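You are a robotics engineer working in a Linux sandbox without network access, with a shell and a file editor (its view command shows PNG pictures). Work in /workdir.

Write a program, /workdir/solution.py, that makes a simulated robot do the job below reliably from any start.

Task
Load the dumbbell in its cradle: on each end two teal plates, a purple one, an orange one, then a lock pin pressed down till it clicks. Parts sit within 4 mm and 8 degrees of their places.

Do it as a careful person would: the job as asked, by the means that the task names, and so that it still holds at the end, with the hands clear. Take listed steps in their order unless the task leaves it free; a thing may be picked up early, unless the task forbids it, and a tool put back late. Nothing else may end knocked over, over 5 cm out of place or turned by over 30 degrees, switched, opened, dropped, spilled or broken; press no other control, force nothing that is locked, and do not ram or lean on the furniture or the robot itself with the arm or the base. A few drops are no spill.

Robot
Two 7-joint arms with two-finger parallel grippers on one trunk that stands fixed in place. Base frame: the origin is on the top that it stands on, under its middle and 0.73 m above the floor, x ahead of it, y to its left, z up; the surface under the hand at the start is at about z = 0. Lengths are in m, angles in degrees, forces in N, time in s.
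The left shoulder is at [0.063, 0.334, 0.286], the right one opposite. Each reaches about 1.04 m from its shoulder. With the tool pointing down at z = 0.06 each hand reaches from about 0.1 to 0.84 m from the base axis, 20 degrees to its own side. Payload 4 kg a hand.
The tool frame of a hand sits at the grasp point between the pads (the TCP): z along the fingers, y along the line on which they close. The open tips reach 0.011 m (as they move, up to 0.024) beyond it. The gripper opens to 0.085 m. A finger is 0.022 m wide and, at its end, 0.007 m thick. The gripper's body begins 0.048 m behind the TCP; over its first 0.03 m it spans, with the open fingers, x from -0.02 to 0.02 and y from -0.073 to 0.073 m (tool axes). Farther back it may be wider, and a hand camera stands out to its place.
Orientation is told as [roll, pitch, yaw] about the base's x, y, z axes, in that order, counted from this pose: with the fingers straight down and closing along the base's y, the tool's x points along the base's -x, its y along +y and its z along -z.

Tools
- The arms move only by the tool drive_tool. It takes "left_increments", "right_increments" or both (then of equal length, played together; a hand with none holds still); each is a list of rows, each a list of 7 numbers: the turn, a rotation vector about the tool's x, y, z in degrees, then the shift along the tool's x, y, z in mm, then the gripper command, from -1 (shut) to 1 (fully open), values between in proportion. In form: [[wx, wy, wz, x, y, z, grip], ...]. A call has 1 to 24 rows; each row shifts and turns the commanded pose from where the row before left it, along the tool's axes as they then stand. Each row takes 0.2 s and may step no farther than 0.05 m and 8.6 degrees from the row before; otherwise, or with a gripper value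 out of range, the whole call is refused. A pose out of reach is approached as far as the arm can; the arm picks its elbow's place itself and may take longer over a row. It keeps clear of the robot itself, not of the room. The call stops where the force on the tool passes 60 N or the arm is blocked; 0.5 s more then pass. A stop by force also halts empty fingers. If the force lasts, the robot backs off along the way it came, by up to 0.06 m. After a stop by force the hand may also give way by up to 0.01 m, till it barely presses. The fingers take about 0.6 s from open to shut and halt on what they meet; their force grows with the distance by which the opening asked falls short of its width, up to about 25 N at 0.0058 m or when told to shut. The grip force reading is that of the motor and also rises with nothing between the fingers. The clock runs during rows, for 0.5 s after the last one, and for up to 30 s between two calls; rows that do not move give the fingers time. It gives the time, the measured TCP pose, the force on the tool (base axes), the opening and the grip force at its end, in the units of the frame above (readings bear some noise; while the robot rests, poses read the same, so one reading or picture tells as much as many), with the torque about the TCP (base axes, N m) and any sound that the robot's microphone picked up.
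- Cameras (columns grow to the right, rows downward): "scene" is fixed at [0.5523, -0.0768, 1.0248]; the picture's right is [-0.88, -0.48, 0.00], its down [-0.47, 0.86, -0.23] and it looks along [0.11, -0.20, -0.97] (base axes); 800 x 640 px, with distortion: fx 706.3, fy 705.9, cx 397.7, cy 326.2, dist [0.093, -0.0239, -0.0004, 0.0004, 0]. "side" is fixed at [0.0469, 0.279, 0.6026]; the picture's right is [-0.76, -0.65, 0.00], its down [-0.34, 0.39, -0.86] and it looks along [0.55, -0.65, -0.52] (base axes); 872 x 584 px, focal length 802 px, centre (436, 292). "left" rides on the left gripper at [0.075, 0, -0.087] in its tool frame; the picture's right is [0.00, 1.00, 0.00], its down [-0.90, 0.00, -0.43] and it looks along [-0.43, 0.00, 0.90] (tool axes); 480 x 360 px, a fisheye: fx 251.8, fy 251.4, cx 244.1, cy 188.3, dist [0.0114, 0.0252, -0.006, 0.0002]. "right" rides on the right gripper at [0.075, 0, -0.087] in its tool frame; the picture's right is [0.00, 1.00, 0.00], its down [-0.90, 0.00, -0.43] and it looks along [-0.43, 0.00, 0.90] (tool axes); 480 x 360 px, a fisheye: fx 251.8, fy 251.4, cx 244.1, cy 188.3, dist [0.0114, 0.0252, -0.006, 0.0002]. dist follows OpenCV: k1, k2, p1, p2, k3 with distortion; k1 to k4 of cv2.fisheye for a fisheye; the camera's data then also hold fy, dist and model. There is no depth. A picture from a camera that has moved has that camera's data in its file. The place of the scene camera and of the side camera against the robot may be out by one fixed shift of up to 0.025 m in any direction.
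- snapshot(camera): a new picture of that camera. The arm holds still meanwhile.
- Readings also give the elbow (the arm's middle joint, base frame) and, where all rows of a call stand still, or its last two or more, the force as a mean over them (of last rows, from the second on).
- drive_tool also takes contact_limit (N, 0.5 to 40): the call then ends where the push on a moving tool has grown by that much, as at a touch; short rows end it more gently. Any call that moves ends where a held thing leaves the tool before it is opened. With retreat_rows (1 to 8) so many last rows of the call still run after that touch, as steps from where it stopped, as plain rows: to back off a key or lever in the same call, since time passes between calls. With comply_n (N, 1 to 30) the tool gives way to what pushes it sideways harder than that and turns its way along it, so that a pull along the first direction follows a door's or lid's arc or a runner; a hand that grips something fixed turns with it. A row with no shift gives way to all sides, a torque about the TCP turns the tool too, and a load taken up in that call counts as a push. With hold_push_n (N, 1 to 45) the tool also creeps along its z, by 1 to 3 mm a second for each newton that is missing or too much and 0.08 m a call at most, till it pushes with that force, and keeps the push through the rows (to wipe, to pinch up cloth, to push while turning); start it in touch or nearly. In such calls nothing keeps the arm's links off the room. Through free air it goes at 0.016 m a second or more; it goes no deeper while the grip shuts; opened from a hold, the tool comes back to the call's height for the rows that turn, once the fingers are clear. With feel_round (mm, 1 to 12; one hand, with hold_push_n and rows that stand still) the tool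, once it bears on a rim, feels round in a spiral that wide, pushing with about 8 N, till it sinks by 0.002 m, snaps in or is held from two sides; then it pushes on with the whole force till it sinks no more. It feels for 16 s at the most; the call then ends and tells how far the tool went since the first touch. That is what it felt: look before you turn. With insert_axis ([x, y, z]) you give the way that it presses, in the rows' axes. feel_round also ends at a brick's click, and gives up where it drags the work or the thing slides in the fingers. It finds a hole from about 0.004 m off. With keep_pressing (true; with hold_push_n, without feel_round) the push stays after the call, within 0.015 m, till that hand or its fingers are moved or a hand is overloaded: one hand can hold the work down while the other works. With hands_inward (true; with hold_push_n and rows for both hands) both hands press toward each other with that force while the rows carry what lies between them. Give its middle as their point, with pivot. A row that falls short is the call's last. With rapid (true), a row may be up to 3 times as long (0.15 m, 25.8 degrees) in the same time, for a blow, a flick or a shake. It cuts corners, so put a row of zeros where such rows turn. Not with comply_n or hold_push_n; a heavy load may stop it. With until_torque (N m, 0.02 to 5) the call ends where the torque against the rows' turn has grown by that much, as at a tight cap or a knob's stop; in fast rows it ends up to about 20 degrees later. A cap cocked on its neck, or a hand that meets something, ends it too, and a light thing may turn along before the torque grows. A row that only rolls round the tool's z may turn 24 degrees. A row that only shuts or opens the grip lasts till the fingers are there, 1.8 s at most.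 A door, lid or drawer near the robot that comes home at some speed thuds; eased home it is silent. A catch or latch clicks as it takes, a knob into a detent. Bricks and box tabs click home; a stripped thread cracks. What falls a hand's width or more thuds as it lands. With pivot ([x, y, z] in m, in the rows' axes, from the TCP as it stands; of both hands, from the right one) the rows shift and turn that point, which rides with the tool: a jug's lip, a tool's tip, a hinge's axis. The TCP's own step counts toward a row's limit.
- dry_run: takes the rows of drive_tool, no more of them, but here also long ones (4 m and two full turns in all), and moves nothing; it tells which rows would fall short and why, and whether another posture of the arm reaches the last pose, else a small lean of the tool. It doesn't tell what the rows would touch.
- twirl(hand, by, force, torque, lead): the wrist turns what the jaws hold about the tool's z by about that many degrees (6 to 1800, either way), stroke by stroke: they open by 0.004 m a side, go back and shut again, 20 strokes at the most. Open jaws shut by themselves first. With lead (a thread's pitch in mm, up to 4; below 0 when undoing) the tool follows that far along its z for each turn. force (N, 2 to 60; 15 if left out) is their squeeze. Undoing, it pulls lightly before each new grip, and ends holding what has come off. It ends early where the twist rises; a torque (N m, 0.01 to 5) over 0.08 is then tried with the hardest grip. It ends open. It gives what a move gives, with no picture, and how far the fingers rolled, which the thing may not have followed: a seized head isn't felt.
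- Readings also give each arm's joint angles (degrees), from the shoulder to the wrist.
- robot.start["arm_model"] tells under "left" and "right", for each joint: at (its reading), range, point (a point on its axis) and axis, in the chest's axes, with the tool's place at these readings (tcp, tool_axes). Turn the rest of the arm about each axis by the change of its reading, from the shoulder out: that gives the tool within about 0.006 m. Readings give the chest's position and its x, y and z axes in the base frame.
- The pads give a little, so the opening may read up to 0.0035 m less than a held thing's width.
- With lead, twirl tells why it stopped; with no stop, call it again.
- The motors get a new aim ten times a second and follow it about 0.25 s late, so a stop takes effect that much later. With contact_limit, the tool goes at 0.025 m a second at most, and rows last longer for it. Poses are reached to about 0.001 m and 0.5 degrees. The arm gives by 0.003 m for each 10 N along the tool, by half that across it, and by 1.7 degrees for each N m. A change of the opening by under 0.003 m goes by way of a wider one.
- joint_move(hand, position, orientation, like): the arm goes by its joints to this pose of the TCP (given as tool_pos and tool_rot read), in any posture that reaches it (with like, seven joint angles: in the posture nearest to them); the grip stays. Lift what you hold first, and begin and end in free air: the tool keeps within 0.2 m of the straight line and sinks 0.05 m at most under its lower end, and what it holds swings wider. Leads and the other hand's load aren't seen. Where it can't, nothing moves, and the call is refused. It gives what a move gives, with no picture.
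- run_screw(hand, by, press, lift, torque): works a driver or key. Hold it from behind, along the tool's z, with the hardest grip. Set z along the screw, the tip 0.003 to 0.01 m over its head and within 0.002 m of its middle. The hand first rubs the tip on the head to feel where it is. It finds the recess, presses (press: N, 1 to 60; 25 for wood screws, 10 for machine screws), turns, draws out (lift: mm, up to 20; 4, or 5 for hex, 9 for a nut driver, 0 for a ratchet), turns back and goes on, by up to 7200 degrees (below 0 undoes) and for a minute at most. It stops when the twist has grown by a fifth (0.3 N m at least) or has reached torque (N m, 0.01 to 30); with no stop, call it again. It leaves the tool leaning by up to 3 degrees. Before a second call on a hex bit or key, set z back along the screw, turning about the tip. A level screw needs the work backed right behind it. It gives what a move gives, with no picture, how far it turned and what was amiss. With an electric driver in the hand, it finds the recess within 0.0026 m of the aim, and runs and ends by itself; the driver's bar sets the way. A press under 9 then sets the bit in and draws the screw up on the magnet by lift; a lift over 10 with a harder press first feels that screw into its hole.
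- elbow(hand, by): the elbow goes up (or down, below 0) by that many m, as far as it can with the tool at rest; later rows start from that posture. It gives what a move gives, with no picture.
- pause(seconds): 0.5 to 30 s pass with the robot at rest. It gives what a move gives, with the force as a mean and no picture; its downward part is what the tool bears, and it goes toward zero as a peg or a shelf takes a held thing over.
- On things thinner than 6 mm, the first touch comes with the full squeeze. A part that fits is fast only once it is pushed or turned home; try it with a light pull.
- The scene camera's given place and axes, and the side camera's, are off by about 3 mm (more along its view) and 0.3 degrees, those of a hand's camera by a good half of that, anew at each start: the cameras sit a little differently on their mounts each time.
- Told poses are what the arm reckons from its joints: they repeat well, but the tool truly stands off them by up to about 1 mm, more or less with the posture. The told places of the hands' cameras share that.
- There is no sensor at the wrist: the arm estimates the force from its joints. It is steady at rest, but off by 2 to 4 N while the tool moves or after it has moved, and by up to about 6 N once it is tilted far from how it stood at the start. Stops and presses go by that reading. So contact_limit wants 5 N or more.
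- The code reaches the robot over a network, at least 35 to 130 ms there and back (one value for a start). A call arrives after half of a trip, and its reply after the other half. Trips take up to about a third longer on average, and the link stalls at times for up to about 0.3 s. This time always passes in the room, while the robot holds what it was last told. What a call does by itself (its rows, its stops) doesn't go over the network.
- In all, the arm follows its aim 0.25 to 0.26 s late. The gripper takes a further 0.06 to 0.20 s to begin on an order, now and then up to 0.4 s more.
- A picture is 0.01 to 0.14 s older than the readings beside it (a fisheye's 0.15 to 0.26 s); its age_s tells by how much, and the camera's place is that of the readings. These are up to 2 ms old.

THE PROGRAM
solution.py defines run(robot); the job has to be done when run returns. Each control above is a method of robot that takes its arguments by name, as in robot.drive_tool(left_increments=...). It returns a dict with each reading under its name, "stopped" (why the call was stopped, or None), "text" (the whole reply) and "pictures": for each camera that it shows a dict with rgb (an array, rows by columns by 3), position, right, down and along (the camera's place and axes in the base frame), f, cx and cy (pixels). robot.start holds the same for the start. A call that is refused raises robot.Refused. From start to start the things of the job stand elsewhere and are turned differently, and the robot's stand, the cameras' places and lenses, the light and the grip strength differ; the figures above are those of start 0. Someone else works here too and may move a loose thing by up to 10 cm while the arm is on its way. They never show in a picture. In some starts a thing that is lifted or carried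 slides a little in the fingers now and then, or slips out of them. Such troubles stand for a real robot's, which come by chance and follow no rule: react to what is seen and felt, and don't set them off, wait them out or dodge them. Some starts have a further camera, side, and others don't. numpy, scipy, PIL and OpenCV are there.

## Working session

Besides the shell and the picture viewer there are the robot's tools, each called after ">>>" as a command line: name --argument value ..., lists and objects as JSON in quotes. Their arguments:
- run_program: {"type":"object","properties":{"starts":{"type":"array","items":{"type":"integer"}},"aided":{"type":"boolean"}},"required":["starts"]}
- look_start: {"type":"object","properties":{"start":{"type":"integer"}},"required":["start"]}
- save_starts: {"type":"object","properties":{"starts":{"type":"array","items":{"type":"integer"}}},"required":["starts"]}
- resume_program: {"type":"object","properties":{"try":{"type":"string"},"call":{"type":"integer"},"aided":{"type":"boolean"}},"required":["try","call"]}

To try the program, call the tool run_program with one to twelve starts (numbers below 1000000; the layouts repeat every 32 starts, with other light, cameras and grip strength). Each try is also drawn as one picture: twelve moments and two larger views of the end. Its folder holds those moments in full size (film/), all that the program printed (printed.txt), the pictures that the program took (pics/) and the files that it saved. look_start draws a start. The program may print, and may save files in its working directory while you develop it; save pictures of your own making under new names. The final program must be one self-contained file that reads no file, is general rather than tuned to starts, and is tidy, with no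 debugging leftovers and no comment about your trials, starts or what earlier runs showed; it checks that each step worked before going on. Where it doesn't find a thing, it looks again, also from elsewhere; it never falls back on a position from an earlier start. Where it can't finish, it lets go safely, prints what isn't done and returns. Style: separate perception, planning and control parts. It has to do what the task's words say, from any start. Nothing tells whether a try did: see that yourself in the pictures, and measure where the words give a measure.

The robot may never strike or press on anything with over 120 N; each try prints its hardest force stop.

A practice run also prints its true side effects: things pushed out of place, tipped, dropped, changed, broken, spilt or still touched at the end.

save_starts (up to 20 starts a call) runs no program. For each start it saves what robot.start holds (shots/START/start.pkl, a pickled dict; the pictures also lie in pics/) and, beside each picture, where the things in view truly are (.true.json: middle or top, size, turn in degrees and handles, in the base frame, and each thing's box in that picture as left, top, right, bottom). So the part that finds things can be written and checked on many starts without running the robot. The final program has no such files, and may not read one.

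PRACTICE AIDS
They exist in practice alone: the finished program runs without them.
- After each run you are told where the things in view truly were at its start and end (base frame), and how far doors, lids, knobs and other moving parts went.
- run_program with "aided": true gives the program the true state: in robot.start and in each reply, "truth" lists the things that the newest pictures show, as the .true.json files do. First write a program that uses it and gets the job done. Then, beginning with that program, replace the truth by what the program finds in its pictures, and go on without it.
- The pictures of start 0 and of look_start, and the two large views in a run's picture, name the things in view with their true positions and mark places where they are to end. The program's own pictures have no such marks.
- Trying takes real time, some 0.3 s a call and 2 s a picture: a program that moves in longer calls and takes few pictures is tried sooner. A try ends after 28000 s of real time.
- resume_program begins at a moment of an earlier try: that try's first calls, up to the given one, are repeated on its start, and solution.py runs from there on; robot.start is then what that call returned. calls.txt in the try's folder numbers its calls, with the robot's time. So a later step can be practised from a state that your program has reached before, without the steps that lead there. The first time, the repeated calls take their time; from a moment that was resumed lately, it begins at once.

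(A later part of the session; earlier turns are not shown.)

```bash
cd /workdir; cat src/20_shapes.py; cat src/50_reach.py
```

```text
# ======================================================================================
# The shapes of the kit and of the gripper (sizes in mm, named lengths in m)
# ======================================================================================

ENDS = {-1: "near", 1: "far"}
LOADING_ORDER = ("teal", "teal", "purple", "orange")
PLATE_RADIUS = {"teal": 44.3 * MM, "purple": 34.6 * MM, "orange": 27.6 * MM}
PLATE_THICKNESS = {"teal": 11.5 * MM, "purple": 9.9 * MM, "orange": 8.2 * MM}
BORE_RADIUS = 11 * MM
PLATE_SAG = 1 * MM                              # a plate's middle under the axis of its sleeve
SEAT_HEIGHT = 59 * MM                           # the bar's axis over the bench, in the cradle
COLLAR_FACE, PIN_HOLE, BAR_END = 54 * MM, 105.5 * MM, 123 * MM      # from the bar's middle
SLEEVE_RADIUS, HANDLE_RADIUS, COLLAR_RADIUS, BAR_BLOCK = 10 * MM, 13 * MM, 20 * MM, 28 * MM
PIN_HEAD, PIN_SHAFT, PIN_RADIUS, SHAFT_RADIUS = 16 * MM, 26 * MM, 9 * MM, 2.3 * MM
PIN_RISES = (0, 5 * MM, 17 * MM)                # a pin that is home, on its catch, on the rim of a loose plate
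RACK_FLOOR, RACK_BLOCK = 10 * MM, 24 * MM
RACK_SLOTS = (-90, -45, 0, 45)
RACK_HOLE = np.array([90, 0, 38]) * MM
BACKDROP_SLOPE = 0.65


def plate_place(index):
    """How far from the bar's middle the middle of this plate belongs."""
    thicknesses = [PLATE_THICKNESS[colour] for colour in LOADING_ORDER[:index + 1]]
    return COLLAR_FACE + sum(thicknesses) - thicknesses[-1] / 2


def pin_mouth(end):
    """Where a pin enters this end of the bar, in the bar's frame."""
    return np.array([end * PIN_HOLE, 0, SLEEVE_RADIUS])


def mirrored(values, side):
    return [side * value for value in values]


def plate_shape(colour):
    radius, half, bevel = PLATE_RADIUS[colour] / MM, PLATE_THICKNESS[colour] / MM / 2, 2
    return Shape([lathe([(-half, radius - bevel), (bevel - half, radius),
                         (half - bevel, radius), (half, radius - bevel)], colour)], bore=BORE_RADIUS)


def bar_shape():
    """x runs along the bar; z points out of the faces marked TOP."""
    key = [(-14, 14), (14, 14), (14, -6), (6, -14), (-6, -14), (-14, -6)]
    solids, spots = [lathe([(-32, 13), (32, 13)], "black", 24)], []
    for side in (-1, 1):
        solids += [prism(mirrored((32, 50), side), key, "steel"),
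                   lathe([(side * 50, 20), (side * COLLAR_FACE / MM, 20)], "steel", 32),
                   lathe([(side * 54, 10), (side * 120, 10), (side * 122.5, 7.5)], "steel", 24)]
        spots += [Spot((side * PIN_HOLE / MM, 0, up * 9.8), up * Z, 2.9, "hole") for up in (-1, 1)]
    return Shape(solids, spots)


def pin_shape():
    """The origin is the middle of the head; x points to the tip."""
    half, tip = PIN_HEAD / MM / 2, (PIN_HEAD / 2 + PIN_SHAFT) / MM
    return Shape([lathe([(-half, 7.4), (1.4 - half, 8.9), (half, 8.9)], "red", 24),
                  lathe([(half, 2.3), (tip - 2.5, 2.3), (tip, 1.2)], "steel", 12)])


def notched_post(xs, half_width, floor, seat, top, material):
    """Two cheeks and a sill round the notch that takes one of the bar's blocks."""
    solids = [box(xs, (-half_width, half_width), (floor, seat - 14), material)]
    for side in (-1, 1):
        cheek = [(6.5, seat - 14), (15.5, seat - 5), (half_width, seat - 5), (half_width, seat - 14)]
        horn = [(15.5, seat - 5), (15.5, top - 3), (18, top), (half_width, top), (half_width, seat - 5)]
        solids += [prism(xs, [(side * y, z) for y, z in part], material) for part in (cheek, horn)]
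    return solids


def cradle_shape():
    solids = [box((-99, 99), (-54, 54), (0, 12), "black")]
    for side in (-1, 1):
        solids.append(box(mirrored((99, 121), side), (-11.5, 11.5), (0, 4), "black"))
        solids += notched_post(mirrored((34, 48), side), 30, 12, SEAT_HEIGHT / MM, 62, "black")
    return Shape(solids)


def rest_shape():
    solids = [box((-55, 55), (-30, 30), (3, 10), "wood")]
    for side in (-1, 1):
        solids += notched_post(mirrored((34, 48), side), 29, 10, 32, 37, "wood")
    return Shape(solids)


def rack_shape():
    """x points to the block that holds a pin."""
    solids = [box((-110, 110), (-30, 30), (3, 10), "wood"), box((78, 102), (-12, 12), (10, 38), "wood")]
    for slot in RACK_SLOTS:
        solids += [box((slot + side * 6.5, slot + side * 11), (-27, 27), (10, 19), "wood") for side in (-1, 1)]
    return Shape(solids, [Spot(RACK_HOLE / MM, Z, 3.2, "hole")])


SHAPES = {"bar": bar_shape(), "pin": pin_shape(), "cradle": cradle_shape(), "rest": rest_shape(),
          "rack": rack_shape(), **{colour: plate_shape(colour) for colour in PLATE_RADIUS}}
BENCH = Thing("bench", Shape([box((-2000, 2000), (-2000, 2000), (-400, 0))]), pose())


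@functools.lru_cache(maxsize=None)
def backdrop_shape(cut_mm):
    """The room behind a line on the bench, in which the leaflet leans back. Its toe may be cut off."""
    top, back = max(270 * BACKDROP_SLOPE, cut_mm), cut_mm + 360
    return Shape([prism((-350, 350), [(-cut_mm, 0), (-cut_mm, min(cut_mm / BACKDROP_SLOPE, 270)),
                                      (-top, 270), (-back, 270), (-back, 0)])])


def make(kind, frame):
    return Thing(kind, SHAPES[kind], frame)


def name_of(thing):
    return f"{thing.kind} plate" if thing.kind in PLATE_RADIUS else thing.kind


def finger_reach(gap):
    """How far the finger tips stand beyond the TCP at this opening."""
    return np.sqrt(0.0575 ** 2 - (gap / 2 - 0.0055) ** 2) - 0.033


@functools.lru_cache(maxsize=None)
def gripper_shape(gap_mm):
    """The fingers, their links and the gripper's body in the tool frame."""
    h, tip = gap_mm / 2, finger_reach(gap_mm * MM) / MM
    crank = (62 - 5 * (1 - gap_mm / 85) ** 2, -89.5 + 24 * (1 - gap_mm / 85))

    def link(width, side, *joints):
        angles = np.arange(8) * np.pi / 4
        return prism((-width, width), [(side * (y + 6.5 * np.cos(a)), z + 6.5 * np.sin(a))
                                       for y, z in joints for a in angles])

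    solids = []
    for side in (-1, 1):
        solids += [box((-11, 11), mirrored((h, h + 7.5), side), (tip - 38, tip), "black"),
                   prism((-7.5, 7.5), [(side * (h + y), tip + z) for y, z in
                                       ((7, -1), (13, -4), (14.5, -40), (7, -40))]),
                   link(13.5, side, (h + 7.7, tip - 44.5), (h + 25.7, tip - 51)),
                   link(19.5, side, (h + 7.7, tip - 51), (13.2, -77.5)),
                   link(13.5, side, (h + 25.7, tip - 51), crank)]
    body = [box((-20, 20), (-24, 24), (-70, -50)), box((-19, 19), (-43, 43), (-140, -64)),
            box((-30, 30), (-38, 38), (-145, -66))]
    return Shape(solids + body)


def wrist_shape():
    """The camera, its bracket, the wrist and the room that its bending joint takes, in the tool frame."""
    housing = [(x, y, z) for y in (-23, 23) for x, z in ((54, -95), (96, -75), (112, -108), (70, -128))]
    angles = np.arange(16) * np.pi / 8
    wrist = [(48 * np.cos(a), 48 * np.sin(a), z) for a in angles for z in (-125, -255)]
    joint = [(r * np.cos(a), r * np.sin(a), z) for a in angles
             for r, z in ((48, -252), (75, -290), (75, -330), (48, -368))]
    bracket = box((30, 80), (-12, 12), (-150, -110))
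    return Shape([bracket, *(Solid(np.array(corners) * MM) for corners in (housing, wrist, joint))], spacing=10 * MM)


WRIST = wrist_shape()
# ======================================================================================
# Planning, part 1: what the arm can reach
# ======================================================================================

DOWN = np.diag([-1.0, 1.0, -1.0])
FULL_OPENING = 0.085
CAMERA_PLACE = np.array([0.075, 0.0, -0.087])
CAMERA_SIGHT = unit([-0.43, 0.0, 0.90])


def downward(yaw, lean=(0, 0, 0)):
    """Tool axes: fingers down at this yaw, then leant by a rotation vector (degrees)."""
    return Rotation.from_rotvec(lean, degrees=True).as_matrix() @ turn(Z, yaw) @ DOWN


def lean_of(tool):
    return angle_between(-Z, tool[..., :3, 2])


def viewpoint(target, axes, distance):
    """The tool pose from which the hand's camera has the target in the middle of its picture."""
    return pose(target - axes @ (CAMERA_PLACE + distance * CAMERA_SIGHT), axes)


class Reach:
    """The arm as a shoulder, an elbow that is up and a wrist."""

    def __init__(self, start, hand):
        model = start["arm_model"][hand]
        chest = pose(start["chest position"], np.array(start["chest axes"]).T)
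        joints = apply(chest, model["point"])
        self.shoulder = np.r_[joints[0, :2], joints[1, 2]]
        self.upper = np.linalg.norm(joints[3] - joints[1])
        self.fore = np.linalg.norm(joints[5] - joints[3])
        self.hand = np.linalg.norm(apply(chest, model["tcp"]) - joints[5])
        self.limits = np.abs(model["range"]).max(1)
        self.longest = self.upper + self.fore - 9 * MM

    def span(self, tool):
        """From the shoulder to the wrist."""
        return tool[..., :3, 3] - self.hand * tool[..., :3, 2] - self.shoulder

    def effort(self, tools):
        """How awkward each pose is: about 0 with the fingers down at middle range, infinite out of reach."""
        span = self.span(tools)
        length, outward = np.linalg.norm(span, axis=-1, keepdims=True), unit(span)
        cosine = np.clip((self.upper ** 2 + length ** 2 - self.fore ** 2) / (2 * self.upper * length), -1, 1)
        upper = self.upper * (cosine * outward + np.sqrt(1 - cosine ** 2) * unit(Z - outward[..., 2:] * outward))
        fore, fingers, length = span - upper, tools[..., :3, 2], length[..., 0]
        roll = np.maximum(*(angle_between(np.cross(a, b), tools[..., :3, 1]) for a, b in ((fingers, fore), (span, Z))))
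        allowed = ((length < self.longest) & (angle_between(upper, fore) < self.limits[3] - 8)
                   & (angle_between(fore, fingers) < self.limits[5] - 4) & (roll < self.limits[6] - 30))
        effort = ((lean_of(tools) / 25) ** 2 + (np.maximum(length - self.longest + 0.04, 0) / 0.02) ** 2
                  + np.maximum(0.35 - length, 0) / 0.03 + (roll / 130) ** 8 - 0.2 * tools[..., 1, 0])
        return np.where(allowed, effort, np.inf)

    def allows(self, tools):
        return np.isfinite(self.effort(np.asarray(tools))).all()

    def within(self, tool, most=40):
        """The pose, leant as little as it takes to bring it into reach."""
        if self.allows(tool):
            return tool
        span = self.span(tool)
        way = np.sign(np.linalg.norm(span) - 0.7 * self.longest)
        leant = np.array([turned(tool, np.cross(span, Z), way * lean) for lean in range(most + 1)])
        return leant[np.isfinite(self.effort(leant)).argmax()]

    def backed(self, tool, distance):
        """The pose drawn back along the fingers."""
        return self.within(shifted(tool, -distance * tool[:3, 2]))

    def _lean_and_yaw(self, tool):
        """The inverse of `downward`, with the yaw counted within the last joint's range."""
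        lean = unit(np.cross(-Z, tool[:3, 2])) * lean_of(tool)
        level = Rotation.from_rotvec(-lean, degrees=True).as_matrix() @ tool[:3, :3] @ DOWN
        middle = bearing(self.span(tool)) + 180
        return lean, middle + wrapped(bearing(level[:, 0]) - middle)

    def path(self, waypoints, step, swing=8.0):
        """Poses along straight lines, close enough to be rows; the wrist never rolls past its end."""
        poses = []
        for start, end in zip(waypoints, waypoints[1:]):
            (lean0, yaw0), (lean1, yaw1) = self._lean_and_yaw(start), self._lean_and_yaw(end)
            if abs(wrapped(yaw1 - yaw0)) < 20:
                yaw1 = yaw0 + wrapped(yaw1 - yaw0)
            shift = end[:3, 3] - start[:3, 3]
            angle = abs(yaw1 - yaw0) + np.linalg.norm(lean1 - lean0)
            count = int(np.ceil(max(np.linalg.norm(shift) / step, angle / swing, 1e-9)))
            poses += [pose(start[:3, 3] + share * shift,
                           downward(yaw0 + share * (yaw1 - yaw0), lean0 + share * (lean1 - lean0)))
                      for share in np.arange(1, count + 1) / count]
        return poses
```

```bash
cd /workdir; cp -r src v/src_run025
```

```text
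(no output)
```

>>> run_program --starts '[256,257,258,259,260,261,262,263,264,265,266,267]' --aided true

```text
start 256: the program ran to its end; ended at 759 s after 419 calls; force stops 0; side effects: none; picture: runs/026_start256/film.png
truly, at the start (base frame, m): dumbbell bar middle [0.557, -0.305, 0.032], turned 178.0 degrees; large weight plate middle [0.317, -0.225, 0.054], turned -88.0 degrees; large weight plate middle [0.407, -0.222, 0.054], turned -88.0 degrees; medium weight plate middle [0.362, -0.224, 0.044], turned -88.0 degrees; small weight plate middle [0.272, -0.227, 0.037], turned -88.0 degrees; large weight plate middle [0.69, -0.207, 0.054], turned -94.0 degrees; large weight plate middle [0.825, -0.216, 0.054], turned -94.0 degrees; medium weight plate middle [0.735, -0.21, 0.044], turned -94.0 degrees; small weight plate middle [0.78, -0.213, 0.037], turned -94.0 degrees; lock pin middle [0.47, -0.407, 0.021], turned -102.0 degrees; lock pin middle [0.621, -0.384, 0.021], turned -18.0 degrees; dumbbell leaflet middle [0.463, -0.589, 0.133], turned 169.0 degrees; plate rack middle [0.362, -0.224, 0.019], turned -178.0 degrees; bar rest middle [0.557, -0.305, 0.019], turned 178.0 degrees
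truly, at the end (base frame, m): dumbbell bar middle [0.538, -0.415, 0.059], turned -180.0 degrees; large weight plate middle [0.467, -0.415, 0.058], turned -90.0 degrees; large weight plate middle [0.479, -0.415, 0.058], turned -90.0 degrees; medium weight plate middle [0.456, -0.415, 0.058], turned -90.0 degrees; small weight plate middle [0.447, -0.415, 0.058], turned -90.0 degrees; large weight plate middle [0.598, -0.415, 0.058], turned -90.0 degrees; large weight plate middle [0.61, -0.415, 0.058], turned -90.0 degrees; medium weight plate middle [0.62, -0.415, 0.058], turned -90.0 degrees; small weight plate middle [0.63, -0.415, 0.058], turned -90.0 degrees; lock pin middle [0.644, -0.415, 0.064], turned 115.0 degrees; lock pin middle [0.433, -0.415, 0.064], turned -68.0 degrees; plate rack middle [0.362, -0.224, 0.019], turned -178.0 degrees; dumbbell leaflet middle [0.463, -0.589, 0.133], turned 169.0 degrees; bar rest middle [0.557, -0.306, 0.019], turned 178.0 degrees
The dumbbell is loaded and locked.
real 1304 s, cpu 53 s

start 257: the program ran to its end; ended at 554 s after 313 calls; force stops 0; side effects: none; picture: runs/026_start257/film.png
truly, at the start (base frame, m): dumbbell bar middle [0.482, -0.365, 0.032], turned 177.0 degrees; large weight plate middle [0.261, -0.264, 0.054], turned -89.0 degrees; large weight plate middle [0.351, -0.262, 0.054], turned -89.0 degrees; medium weight plate middle [0.306, -0.263, 0.044], turned -89.0 degrees; small weight plate middle [0.216, -0.265, 0.037], turned -89.0 degrees; large weight plate middle [0.667, -0.267, 0.054], turned -87.0 degrees; large weight plate middle [0.801, -0.259, 0.054], turned -87.0 degrees; medium weight plate middle [0.712, -0.265, 0.044], turned -87.0 degrees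; small weight plate middle [0.757, -0.262, 0.037], turned -87.0 degrees; lock pin middle [0.476, -0.209, 0.021], turned -13.0 degrees; lock pin middle [0.596, -0.237, 0.021], turned 38.0 degrees; plate rack middle [0.306, -0.263, 0.019], turned -179.0 degrees; bar rest middle [0.482, -0.365, 0.019], turned 177.0 degrees; dumbbell leaflet middle [0.419, -0.76, 0.133], turned 180.0 degrees; plate rack middle [0.712, -0.265, 0.019], turned -177.0 degrees
truly, at the end (base frame, m): dumbbell bar middle [0.54, -0.465, 0.059], turned 180.0 degrees; large weight plate middle [0.469, -0.465, 0.058], turned -90.0 degrees; large weight plate middle [0.48, -0.465, 0.058], turned -90.0 degrees; medium weight plate middle [0.458, -0.465, 0.058], turned -90.0 degrees; small weight plate middle [0.449, -0.465, 0.058], turned -90.0 degrees; large weight plate middle [0.6, -0.465, 0.058], turned -90.0 degrees; large weight plate middle [0.611, -0.465, 0.058], turned -90.0 degrees; medium weight plate middle [0.622, -0.465, 0.058], turned -90.0 degrees; small weight plate middle [0.631, -0.465, 0.058], turned -90.0 degrees; lock pin middle [0.435, -0.465, 0.064], turned -87.0 degrees; lock pin middle [0.646, -0.465, 0.064], turned -37.0 degrees; plate rack middle [0.306, -0.263, 0.019], turned -179.0 degrees; bar rest middle [0.482, -0.365, 0.019], turned 177.0 degrees
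The dumbbell is loaded and locked.
real 928 s, cpu 37 s

start 258: the program ran to its end; ended at 624 s after 353 calls; force stops 0; side effects: none; picture: runs/026_start258/film.png
truly, at the start (base frame, m): dumbbell bar middle [0.548, -0.402, 0.031], turned 80.0 degrees; large weight plate middle [0.322, -0.262, 0.054], turned -95.0 degrees; large weight plate middle [0.411, -0.269, 0.054], turned -95.0 degrees; medium weight plate middle [0.366, -0.266, 0.044], turned -95.0 degrees; small weight plate middle [0.277, -0.258, 0.037], turned -95.0 degrees; large weight plate middle [0.672, -0.254, 0.054], turned -94.0 degrees; large weight plate middle [0.807, -0.263, 0.054], turned -94.0 degrees; medium weight plate middle [0.717, -0.257, 0.044], turned -94.0 degrees; small weight plate middle [0.762, -0.26, 0.037], turned -94.0 degrees; lock pin middle [0.439, -0.366, 0.021], turned -5.0 degrees; lock pin middle [0.742, -0.334, 0.021], turned 12.0 degrees; dumbbell leaflet middle [0.455, -0.708, 0.133], turned -177.0 degrees; plate rack middle [0.366, -0.266, 0.019], turned 175.0 degrees; bar rest middle [0.54, -0.355, 0.019], turned 180.0 degrees
truly, at the end (base frame, m): dumbbell bar middle [0.54, -0.465, 0.059], turned 0.0 degrees; large weight plate middle [0.468, -0.465, 0.058], turned -90.0 degrees; large weight plate middle [0.48, -0.465, 0.058], turned -90.0 degrees; medium weight plate middle [0.458, -0.465, 0.058], turned -90.0 degrees; small weight plate middle [0.449, -0.465, 0.058], turned -90.0 degrees; large weight plate middle [0.6, -0.465, 0.058], turned -90.0 degrees; large weight plate middle [0.611, -0.465, 0.058], turned -90.0 degrees; medium weight plate middle [0.622, -0.465, 0.058], turned -90.0 degrees; small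 weight plate middle [0.631, -0.465, 0.058], turned -90.0 degrees; lock pin middle [0.645, -0.465, 0.065], turned -80.0 degrees; lock pin middle [0.434, -0.465, 0.064], turned -63.0 degrees; plate rack middle [0.366, -0.266, 0.019], turned 175.0 degrees; bar rest middle [0.54, -0.355, 0.019], turned 180.0 degrees
The dumbbell is loaded and locked.
real 1200 s, cpu 42 s

start 259: the program ran to its end; ended at 746 s after 418 calls; force stops 0; side effects: none; picture: runs/026_start259/film.png
truly, at the start (base frame, m): dumbbell bar middle [0.548, -0.33, 0.02], turned -176.0 degrees; large weight plate middle [0.275, -0.265, 0.054], turned -94.0 degrees; large weight plate middle [0.365, -0.271, 0.054], turned -94.0 degrees; medium weight plate middle [0.32, -0.268, 0.044], turned -94.0 degrees; small weight plate middle [0.23, -0.262, 0.037], turned -94.0 degrees; large weight plate middle [0.695, -0.252, 0.054], turned -82.0 degrees; large weight plate middle [0.829, -0.234, 0.054], turned -82.0 degrees; medium weight plate middle [0.739, -0.246, 0.044], turned -82.0 degrees; small weight plate middle [0.784, -0.24, 0.037], turned -82.0 degrees; lock pin middle [0.476, -0.214, 0.021], turned -107.0 degrees; lock pin middle [0.705, -0.334, 0.021], turned 54.0 degrees; dumbbell leaflet middle [0.419, -0.63, 0.133], turned -175.0 degrees; bar rest middle [0.537, -0.282, 0.019], turned -178.0 degrees; plate rack middle [0.32, -0.268, 0.019], turned 176.0 degrees
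truly, at the end (base frame, m): dumbbell bar middle [0.539, -0.415, 0.059], turned 180.0 degrees; large weight plate middle [0.468, -0.415, 0.058], turned -90.0 degrees; large weight plate middle [0.479, -0.415, 0.058], turned -90.0 degrees; medium weight plate middle [0.457, -0.415, 0.058], turned -90.0 degrees; small weight plate middle [0.448, -0.415, 0.058], turned 90.0 degrees; large weight plate middle [0.599, -0.415, 0.058], turned -90.0 degrees; large weight plate middle [0.61, -0.415, 0.058], turned -90.0 degrees; medium weight plate middle [0.621, -0.415, 0.058], turned -90.0 degrees; small weight plate middle [0.63, -0.415, 0.058], turned -90.0 degrees; lock pin middle [0.644, -0.415, 0.064], turned -152.0 degrees; lock pin middle [0.433, -0.415, 0.064], turned -21.0 degrees; plate rack middle [0.32, -0.268, 0.019], turned 176.0 degrees; dumbbell leaflet middle [0.419, -0.631, 0.133], turned -174.0 degrees; bar rest middle [0.537, -0.282, 0.019], turned -178.0 degrees
Setback: the right arm was stopped: stopped in row 10 (right hand): the held thing left the tool; the commanded pose is now the measured one.
The dumbbell is loaded and locked.
real 1243 s, cpu 54 s

start 260: the program ran to its end; ended at 597 s after 334 calls; force stops 0; side effects: none; picture: runs/026_start260/film.png
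truly, at the start (base frame, m): dumbbell bar middle [0.531, -0.326, 0.031], turned 85.0 degrees; large weight plate middle [0.297, -0.251, 0.054], turned -94.0 degrees; large weight plate middle [0.387, -0.257, 0.054], turned -94.0 degrees; medium weight plate middle [0.342, -0.254, 0.044], turned -94.0 degrees; small weight plate middle [0.252, -0.247, 0.037], turned -94.0 degrees; large weight plate middle [0.693, -0.281, 0.054], turned -101.0 degrees; large weight plate middle [0.825, -0.308, 0.054], turned -101.0 degrees; medium weight plate middle [0.737, -0.29, 0.044], turned -101.0 degrees; small weight plate middle [0.781, -0.299, 0.037], turned -101.0 degrees; lock pin middle [0.45, -0.157, 0.021], turned -130.0 degrees; lock pin middle [0.623, -0.18, 0.021], turned 176.0 degrees; dumbbell leaflet middle [0.436, -0.676, 0.133], turned -171.0 degrees; bar rest middle [0.54, -0.305, 0.019], turned 180.0 degrees; plate rack middle [0.342, -0.254, 0.019], turned 176.0 degrees
truly, at the end (base frame, m): dumbbell bar middle [0.538, -0.415, 0.059], turned 0.0 degrees; large weight plate middle [0.467, -0.415, 0.058], turned -90.0 degrees; large weight plate middle [0.478, -0.415, 0.058], turned -90.0 degrees; medium weight plate middle [0.456, -0.415, 0.058], turned -90.0 degrees; small weight plate middle [0.447, -0.415, 0.058], turned -90.0 degrees; large weight plate middle [0.598, -0.415, 0.058], turned -90.0 degrees; large weight plate middle [0.609, -0.415, 0.058], turned -90.0 degrees; medium weight plate middle [0.62, -0.415, 0.058], turned -90.0 degrees; small weight plate middle [0.629, -0.415, 0.058], turned -90.0 degrees; lock pin middle [0.432, -0.415, 0.065], turned 140.0 degrees; lock pin middle [0.643, -0.415, 0.064], turned 101.0 degrees;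 plate rack middle [0.342, -0.254, 0.019], turned 176.0 degrees; bar rest middle [0.54, -0.305, 0.019], turned 180.0 degrees; dumbbell leaflet middle [0.436, -0.676, 0.133], turned -171.0 degrees
The dumbbell is loaded and locked.
real 1033 s, cpu 39 s

start 261: the program ran to its end; ended at 667 s after 367 calls; force stops 0; side effects: none; picture: runs/026_start261/film.png
truly, at the start (base frame, m): dumbbell bar middle [0.715, -0.368, 0.021], turned -166.0 degrees; large weight plate middle [0.283, -0.267, 0.054], turned -84.0 degrees; large weight plate middle [0.373, -0.258, 0.054], turned -84.0 degrees; medium weight plate middle [0.328, -0.263, 0.044], turned -84.0 degrees; small weight plate middle [0.238, -0.272, 0.037], turned -84.0 degrees; large weight plate middle [0.658, -0.211, 0.054], turned -93.0 degrees; large weight plate middle [0.792, -0.218, 0.054], turned -93.0 degrees; medium weight plate middle [0.703, -0.213, 0.044], turned -93.0 degrees; small weight plate middle [0.747, -0.216, 0.037], turned -93.0 degrees; lock pin middle [0.427, -0.37, 0.021], turned 171.0 degrees; lock pin middle [0.619, -0.289, 0.021], turned -103.0 degrees; dumbbell leaflet middle [0.431, -0.653, 0.133], turned 179.0 degrees; plate rack middle [0.703, -0.213, 0.019], turned 177.0 degrees; plate rack middle [0.328, -0.263, 0.019], turned -174.0 degrees; bar rest middle [0.54, -0.305, 0.019], turned -180.0 degrees
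truly, at the end (base frame, m): dumbbell bar middle [0.539, -0.415, 0.059], turned 180.0 degrees; large weight plate middle [0.467, -0.415, 0.058], turned -90.0 degrees; large weight plate middle [0.479, -0.415, 0.058], turned -90.0 degrees; medium weight plate middle [0.457, -0.415, 0.058], turned -90.0 degrees; small weight plate middle [0.448, -0.415, 0.058], turned -90.0 degrees; large weight plate middle [0.599, -0.415, 0.058], turned -90.0 degrees; large weight plate middle [0.61, -0.415, 0.058], turned -90.0 degrees; medium weight plate middle [0.621, -0.415, 0.058], turned -90.0 degrees; small weight plate middle [0.63, -0.415, 0.058], turned -90.0 degrees; lock pin middle [0.644, -0.415, 0.065], turned 74.0 degrees; lock pin middle [0.433, -0.415, 0.064], turned -134.0 degrees; plate rack middle [0.328, -0.263, 0.019], turned -174.0 degrees; dumbbell leaflet middle [0.431, -0.653, 0.133], turned 179.0 degrees; bar rest middle [0.54, -0.305, 0.019], turned -180.0 degrees
The dumbbell is loaded and locked.
real 1157 s, cpu 43 s

start 262: the program ran to its end; ended at 611 s after 334 calls; force stops 0; side effects: none; picture: runs/026_start262/film.png
truly, at the start (base frame, m): dumbbell bar middle [0.533, -0.398, 0.032], turned 179.0 degrees; large weight plate middle [0.295, -0.325, 0.054], turned -90.0 degrees; large weight plate middle [0.385, -0.325, 0.054], turned -90.0 degrees; medium weight plate middle [0.34, -0.325, 0.044], turned -90.0 degrees; small weight plate middle [0.25, -0.325, 0.037], turned -90.0 degrees; large weight plate middle [0.659, -0.314, 0.054], turned -87.0 degrees; large weight plate middle [0.794, -0.308, 0.054], turned -87.0 degrees; medium weight plate middle [0.704, -0.312, 0.044], turned -87.0 degrees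; small weight plate middle [0.749, -0.31, 0.037], turned -87.0 degrees; lock pin middle [0.434, -0.268, 0.021], turned 7.0 degrees; lock pin middle [0.718, -0.487, 0.009], turned 177.0 degrees; bar rest middle [0.533, -0.398, 0.019], turned 179.0 degrees; plate rack middle [0.34, -0.325, 0.019], turned 180.0 degrees; dumbbell leaflet middle [0.515, -0.795, 0.133], turned -179.0 degrees; plate rack middle [0.704, -0.312, 0.019], turned -177.0 degrees
truly, at the end (base frame, m): dumbbell bar middle [0.538, -0.515, 0.059], turned 180.0 degrees; large weight plate middle [0.467, -0.515, 0.058], turned 90.0 degrees; large weight plate middle [0.479, -0.515, 0.058], turned 90.0 degrees; medium weight plate middle [0.456, -0.515, 0.058], turned 90.0 degrees; small weight plate middle [0.447, -0.515, 0.058], turned 90.0 degrees; large weight plate middle [0.598, -0.515, 0.058], turned -90.0 degrees; large weight plate middle [0.61, -0.515, 0.058], turned -90.0 degrees; medium weight plate middle [0.62, -0.515, 0.058], turned -90.0 degrees; small weight plate middle [0.629, -0.515, 0.058], turned -90.0 degrees; lock pin middle [0.433, -0.515, 0.065], turned -68.0 degrees; lock pin middle [0.644, -0.515, 0.064], turned -13.0 degrees; plate rack middle [0.34, -0.325, 0.019], turned -180.0 degrees; bar rest middle [0.533, -0.399, 0.019], turned 179.0 degrees
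The dumbbell is loaded and locked.
real 1059 s, cpu 42 s

start 263: the program ran to its end; ended at 601 s after 338 calls; force stops 0; side effects: none; picture: runs/026_start263/film.png
truly, at the start (base frame, m): dumbbell bar middle [0.721, -0.365, 0.02], turned -32.0 degrees; large weight plate middle [0.271, -0.3, 0.054], turned -81.0 degrees; large weight plate middle [0.36, -0.285, 0.054], turned -81.0 degrees; medium weight plate middle [0.316, -0.293, 0.044], turned -81.0 degrees; small weight plate middle [0.227, -0.307, 0.037], turned -81.0 degrees; large weight plate middle [0.695, -0.225, 0.054], turned -90.0 degrees; large weight plate middle [0.83, -0.225, 0.054], turned -90.0 degrees; medium weight plate middle [0.74, -0.225, 0.044], turned -90.0 degrees; small weight plate middle [0.785, -0.225, 0.037], turned -90.0 degrees; lock pin middle [0.437, -0.279, 0.021], turned 178.0 degrees; lock pin middle [0.623, -0.155, 0.021], turned -150.0 degrees; dumbbell leaflet middle [0.486, -0.642, 0.133], turned -170.0 degrees; bar rest middle [0.54, -0.305, 0.019], turned -180.0 degrees; plate rack middle [0.316, -0.293, 0.019], turned -171.0 degrees
truly, at the end (base frame, m): dumbbell bar middle [0.538, -0.415, 0.059], turned 0.0 degrees; large weight plate middle [0.467, -0.415, 0.058], turned 90.0 degrees; large weight plate middle [0.479, -0.415, 0.058], turned -90.0 degrees; medium weight plate middle [0.456, -0.415, 0.058], turned -90.0 degrees; small weight plate middle [0.447, -0.415, 0.058], turned -90.0 degrees; large weight plate middle [0.598, -0.415, 0.058], turned -90.0 degrees; large weight plate middle [0.61, -0.415, 0.058], turned -90.0 degrees; medium weight plate middle [0.62, -0.415, 0.058], turned -90.0 degrees; small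 weight plate middle [0.629, -0.415, 0.058], turned -90.0 degrees; lock pin middle [0.433, -0.415, 0.064], turned 28.0 degrees; lock pin middle [0.644, -0.415, 0.065], turned 136.0 degrees; plate rack middle [0.315, -0.293, 0.019], turned -171.0 degrees; bar rest middle [0.54, -0.305, 0.019], turned -180.0 degrees; dumbbell leaflet middle [0.486, -0.642, 0.133], turned -170.0 degrees
The dumbbell is loaded and locked.
real 1039 s, cpu 41 s

start 264: the program ran to its end; ended at 1099 s after 633 calls; force stops 0; side effects: none; picture: runs/026_start264/film.png
truly, at the start (base frame, m): dumbbell bar middle [0.64, -0.305, 0.032], turned -180.0 degrees; large weight plate middle [0.438, -0.193, 0.054], turned -90.0 degrees; large weight plate middle [0.528, -0.193, 0.054], turned -90.0 degrees; medium weight plate middle [0.483, -0.193, 0.044], turned -90.0 degrees; small weight plate middle [0.393, -0.193, 0.037], turned -90.0 degrees; large weight plate middle [0.718, -0.219, 0.054], turned -93.0 degrees; large weight plate middle [0.853, -0.227, 0.054], turned -93.0 degrees; medium weight plate middle [0.763, -0.222, 0.044], turned -93.0 degrees; small weight plate middle [0.808, -0.224, 0.037], turned -93.0 degrees; lock pin middle [0.531, -0.361, 0.021], turned -98.0 degrees; lock pin middle [0.64, -0.25, 0.021], turned -1.0 degrees; dumbbell leaflet middle [0.581, -0.619, 0.133], turned 163.0 degrees; plate rack middle [0.483, -0.193, 0.019], turned 180.0 degrees
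truly, at the end (base frame, m): dumbbell bar middle [0.642, -0.415, 0.059], turned 180.0 degrees; large weight plate middle [0.57, -0.415, 0.058], turned -90.0 degrees; large weight plate middle [0.582, -0.415, 0.058], turned -90.0 degrees; medium weight plate middle [0.483, -0.193, 0.044], turned -90.0 degrees; small weight plate middle [0.393, -0.193, 0.037], turned -90.0 degrees; large weight plate middle [0.702, -0.415, 0.058], turned -90.0 degrees; large weight plate middle [0.858, -0.314, 0.006], turned -71.0 degrees; medium weight plate middle [0.721, -0.207, 0.045], turned -95.0 degrees; small weight plate middle [0.767, -0.211, 0.038], turned -95.0 degrees; lock pin middle [0.572, -0.194, 0.033], turned -125.0 degrees; lock pin middle [0.64, -0.25, 0.021], turned -1.0 degrees; plate rack middle [0.483, -0.193, 0.019], turned 180.0 degrees
Setback: the right arm was stopped: stopped in row 14 (right hand): the held thing left the tool; the commanded pose is now the measured one.
Setback: the right arm was stopped: stopped in row 4 (right hand): the held thing left the tool; the commanded pose is now the measured one.
Setback: the fingers did not close on the teal plate.
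Setback: the right arm was stopped: stopped in row 4 (right hand): the held thing left the tool; the commanded pose is now the measured one.
Setback: the right arm was stopped: stopped in row 4 (right hand): the held thing left the tool; the commanded pose is now the measured one.
Setback: the right arm was stopped: stopped in row 3 (right hand): the held thing left the tool; the commanded pose is now the measured one.
Setback: the fingers did not close on the teal plate.
Setback: the fingers did not close on the teal plate.
Setback: the right arm was stopped: stopped in row 3 (right hand): the held thing left the tool; the commanded pose is now the measured one.
Setback: the fingers did not close on the teal plate.
Setback: the right arm was stopped: stopped in row 4 (right hand): the held thing left the tool; the commanded pose is now the measured one.
Setback: the right arm was stopped: stopped in row 4 (right hand): the held thing left the tool; the commanded pose is now the measured one.
Setback: the right arm was stopped: stopped in row 4 (right hand): the held thing left the tool; the commanded pose is now the measured one.
Setback: the right arm was stopped: stopped in row 3 (right hand): the held thing left the tool; the commanded pose is now the measured one.
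Setback: the right arm was stopped: stopped in row 4 (right hand): the held thing left the tool; the commanded pose is now the measured one.
Setback: the right arm was stopped: stopped in row 4 (right hand): the held thing left the tool; the commanded pose is now the measured one.
Not done: the near end lacks plates (purple, orange); the near end is not locked; the far end lacks plates (teal, purple, orange); the far end is not locked; a rack is not back in its place.
real 1583 s, cpu 119 s

start 265: the program ran to its end; ended at 977 s after 597 calls; force stops 0; side effects: db plate l3 on the floor; picture: runs/026_start265/film.png
truly, at the start (base frame, m): dumbbell bar middle [0.504, -0.373, 0.032], turned -173.0 degrees; large weight plate middle [0.288, -0.249, 0.054], turned -91.0 degrees; large weight plate middle [0.378, -0.25, 0.054], turned -91.0 degrees; medium weight plate middle [0.333, -0.249, 0.044], turned -91.0 degrees; small weight plate middle [0.243, -0.248, 0.037], turned -91.0 degrees; large weight plate middle [0.65, -0.275, 0.054], turned -91.0 degrees; large weight plate middle [0.785, -0.276, 0.054], turned -91.0 degrees; medium weight plate middle [0.695, -0.275, 0.044], turned -91.0 degrees; small weight plate middle [0.74, -0.276, 0.037], turned -91.0 degrees; lock pin middle [0.416, -0.276, 0.019], turned -110.0 degrees; lock pin middle [0.744, -0.203, 0.021], turned 143.0 degrees; dumbbell leaflet middle [0.517, -0.736, 0.133], turned 172.0 degrees; bar rest middle [0.504, -0.373, 0.019], turned -173.0 degrees; plate rack middle [0.695, -0.275, 0.019], turned 179.0 degrees; plate rack middle [0.333, -0.249, 0.019], turned 179.0 degrees
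truly, at the end (base frame, m): dumbbell bar middle [0.542, -0.465, 0.059], turned 180.0 degrees; large weight plate middle [0.47, -0.465, 0.058], turned -90.0 degrees; large weight plate middle [0.482, -0.465, 0.058], turned -90.0 degrees; medium weight plate middle [0.46, -0.465, 0.058], turned -90.0 degrees; small weight plate middle [0.224, -1.738, -0.702], turned 88.0 degrees; large weight plate middle [0.601, -0.465, 0.058], turned -90.0 degrees; large weight plate middle [0.613, -0.465, 0.058], turned -90.0 degrees; medium weight plate middle [0.624, -0.465, 0.058], turned -90.0 degrees; small weight plate middle [0.451, -0.465, 0.058], turned -90.0 degrees; lock pin middle [0.358, -0.352, 0.009], turned 1.0 degrees; lock pin middle [0.744, -0.203, 0.021], turned 143.0 degrees; plate rack middle [0.333, -0.249, 0.019], turned 179.0 degrees; bar rest middle [0.504, -0.373, 0.019], turned -173.0 degrees
Setback: the right arm was stopped: stopped in row 10 (right hand): the held thing left the tool; the commanded pose is now the measured one.
Not done: the near end is not locked; the far end lacks plates (orange); the far end is not locked.
real 1544 s, cpu 91 s

start 266: the program ran to its end; ended at 696 s after 369 calls; force stops 0; side effects: none; picture: runs/026_start266/film.png
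truly, at the start (base frame, m): dumbbell bar middle [0.538, -0.314, 0.032], turned 178.0 degrees; large weight plate middle [0.331, -0.207, 0.054], turned -91.0 degrees; large weight plate middle [0.421, -0.209, 0.054], turned -91.0 degrees; medium weight plate middle [0.376, -0.208, 0.044], turned -91.0 degrees; small weight plate middle [0.286, -0.207, 0.037], turned -91.0 degrees; large weight plate middle [0.695, -0.239, 0.054], turned -90.0 degrees; large weight plate middle [0.83, -0.238, 0.054], turned -90.0 degrees; medium weight plate middle [0.74, -0.239, 0.044], turned -90.0 degrees; small weight plate middle [0.785, -0.239, 0.037], turned -90.0 degrees; lock pin middle [0.439, -0.378, 0.021], turned 112.0 degrees; lock pin middle [0.724, -0.166, 0.021], turned 71.0 degrees; bar rest middle [0.538, -0.314, 0.019], turned 178.0 degrees; plate rack middle [0.376, -0.208, 0.019], turned 179.0 degrees; dumbbell leaflet middle [0.492, -0.655, 0.133], turned 173.0 degrees
truly, at the end (base frame, m): dumbbell bar middle [0.539, -0.415, 0.059], turned 180.0 degrees; large weight plate middle [0.467, -0.415, 0.058], turned -90.0 degrees; large weight plate middle [0.479, -0.415, 0.058], turned -90.0 degrees; medium weight plate middle [0.457, -0.415, 0.058], turned -90.0 degrees; small weight plate middle [0.448, -0.415, 0.058], turned -90.0 degrees; large weight plate middle [0.598, -0.415, 0.058], turned -90.0 degrees; large weight plate middle [0.61, -0.415, 0.058], turned -90.0 degrees; medium weight plate middle [0.621, -0.415, 0.058], turned -90.0 degrees; small weight plate middle [0.63, -0.415, 0.058], turned -90.0 degrees; lock pin middle [0.644, -0.415, 0.064], turned 162.0 degrees; lock pin middle [0.433, -0.415, 0.064], turned -3.0 degrees; plate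 rack middle [0.376, -0.208, 0.019], turned 179.0 degrees; bar rest middle [0.538, -0.314, 0.019], turned 178.0 degrees; dumbbell leaflet middle [0.492, -0.655, 0.133], turned 173.0 degrees
The dumbbell is loaded and locked.
real 1187 s, cpu 46 s

start 267: the program ran to its end; ended at 619 s after 350 calls; force stops 0; side effects: none; picture: runs/026_start267/film.png
truly, at the start (base frame, m): dumbbell bar middle [0.574, -0.353, 0.032], turned 177.0 degrees; large weight plate middle [0.328, -0.252, 0.054], turned -99.0 degrees; large weight plate middle [0.417, -0.266, 0.054], turned -99.0 degrees; medium weight plate middle [0.373, -0.259, 0.044], turned -99.0 degrees; small weight plate middle [0.284, -0.244, 0.037], turned -99.0 degrees; large weight plate middle [0.713, -0.249, 0.054], turned -95.0 degrees; large weight plate middle [0.848, -0.262, 0.054], turned -95.0 degrees; medium weight plate middle [0.758, -0.253, 0.044], turned -95.0 degrees; small weight plate middle [0.803, -0.258, 0.037], turned -95.0 degrees; lock pin middle [0.528, -0.258, 0.021], turned 99.0 degrees; lock pin middle [0.722, -0.426, 0.021], turned 75.0 degrees; dumbbell leaflet middle [0.529, -0.741, 0.133], turned -173.0 degrees; plate rack middle [0.373, -0.259, 0.019], turned 171.0 degrees; bar rest middle [0.574, -0.353, 0.019], turned 177.0 degrees; plate rack middle [0.758, -0.253, 0.019], turned 175.0 degrees
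truly, at the end (base frame, m): dumbbell bar middle [0.59, -0.465, 0.059], turned 180.0 degrees; large weight plate middle [0.519, -0.465, 0.058], turned -90.0 degrees; large weight plate middle [0.531, -0.465, 0.058], turned -90.0 degrees; medium weight plate middle [0.509, -0.465, 0.058], turned -90.0 degrees; small weight plate middle [0.499, -0.465, 0.058], turned -90.0 degrees; large weight plate middle [0.65, -0.465, 0.058], turned -90.0 degrees; large weight plate middle [0.662, -0.465, 0.058], turned -90.0 degrees; medium weight plate middle [0.672, -0.465, 0.058], turned -90.0 degrees; small weight plate middle [0.682, -0.465, 0.058], turned -90.0 degrees; lock pin middle [0.485, -0.465, 0.065], turned 24.0 degrees; lock pin middle [0.696, -0.465, 0.065], turned -13.0 degrees; plate rack middle [0.372, -0.259, 0.019], turned 171.0 degrees; bar rest middle [0.574, -0.353, 0.019], turned 177.0 degrees
The dumbbell is loaded and locked.
real 1123 s, cpu 44 s
```

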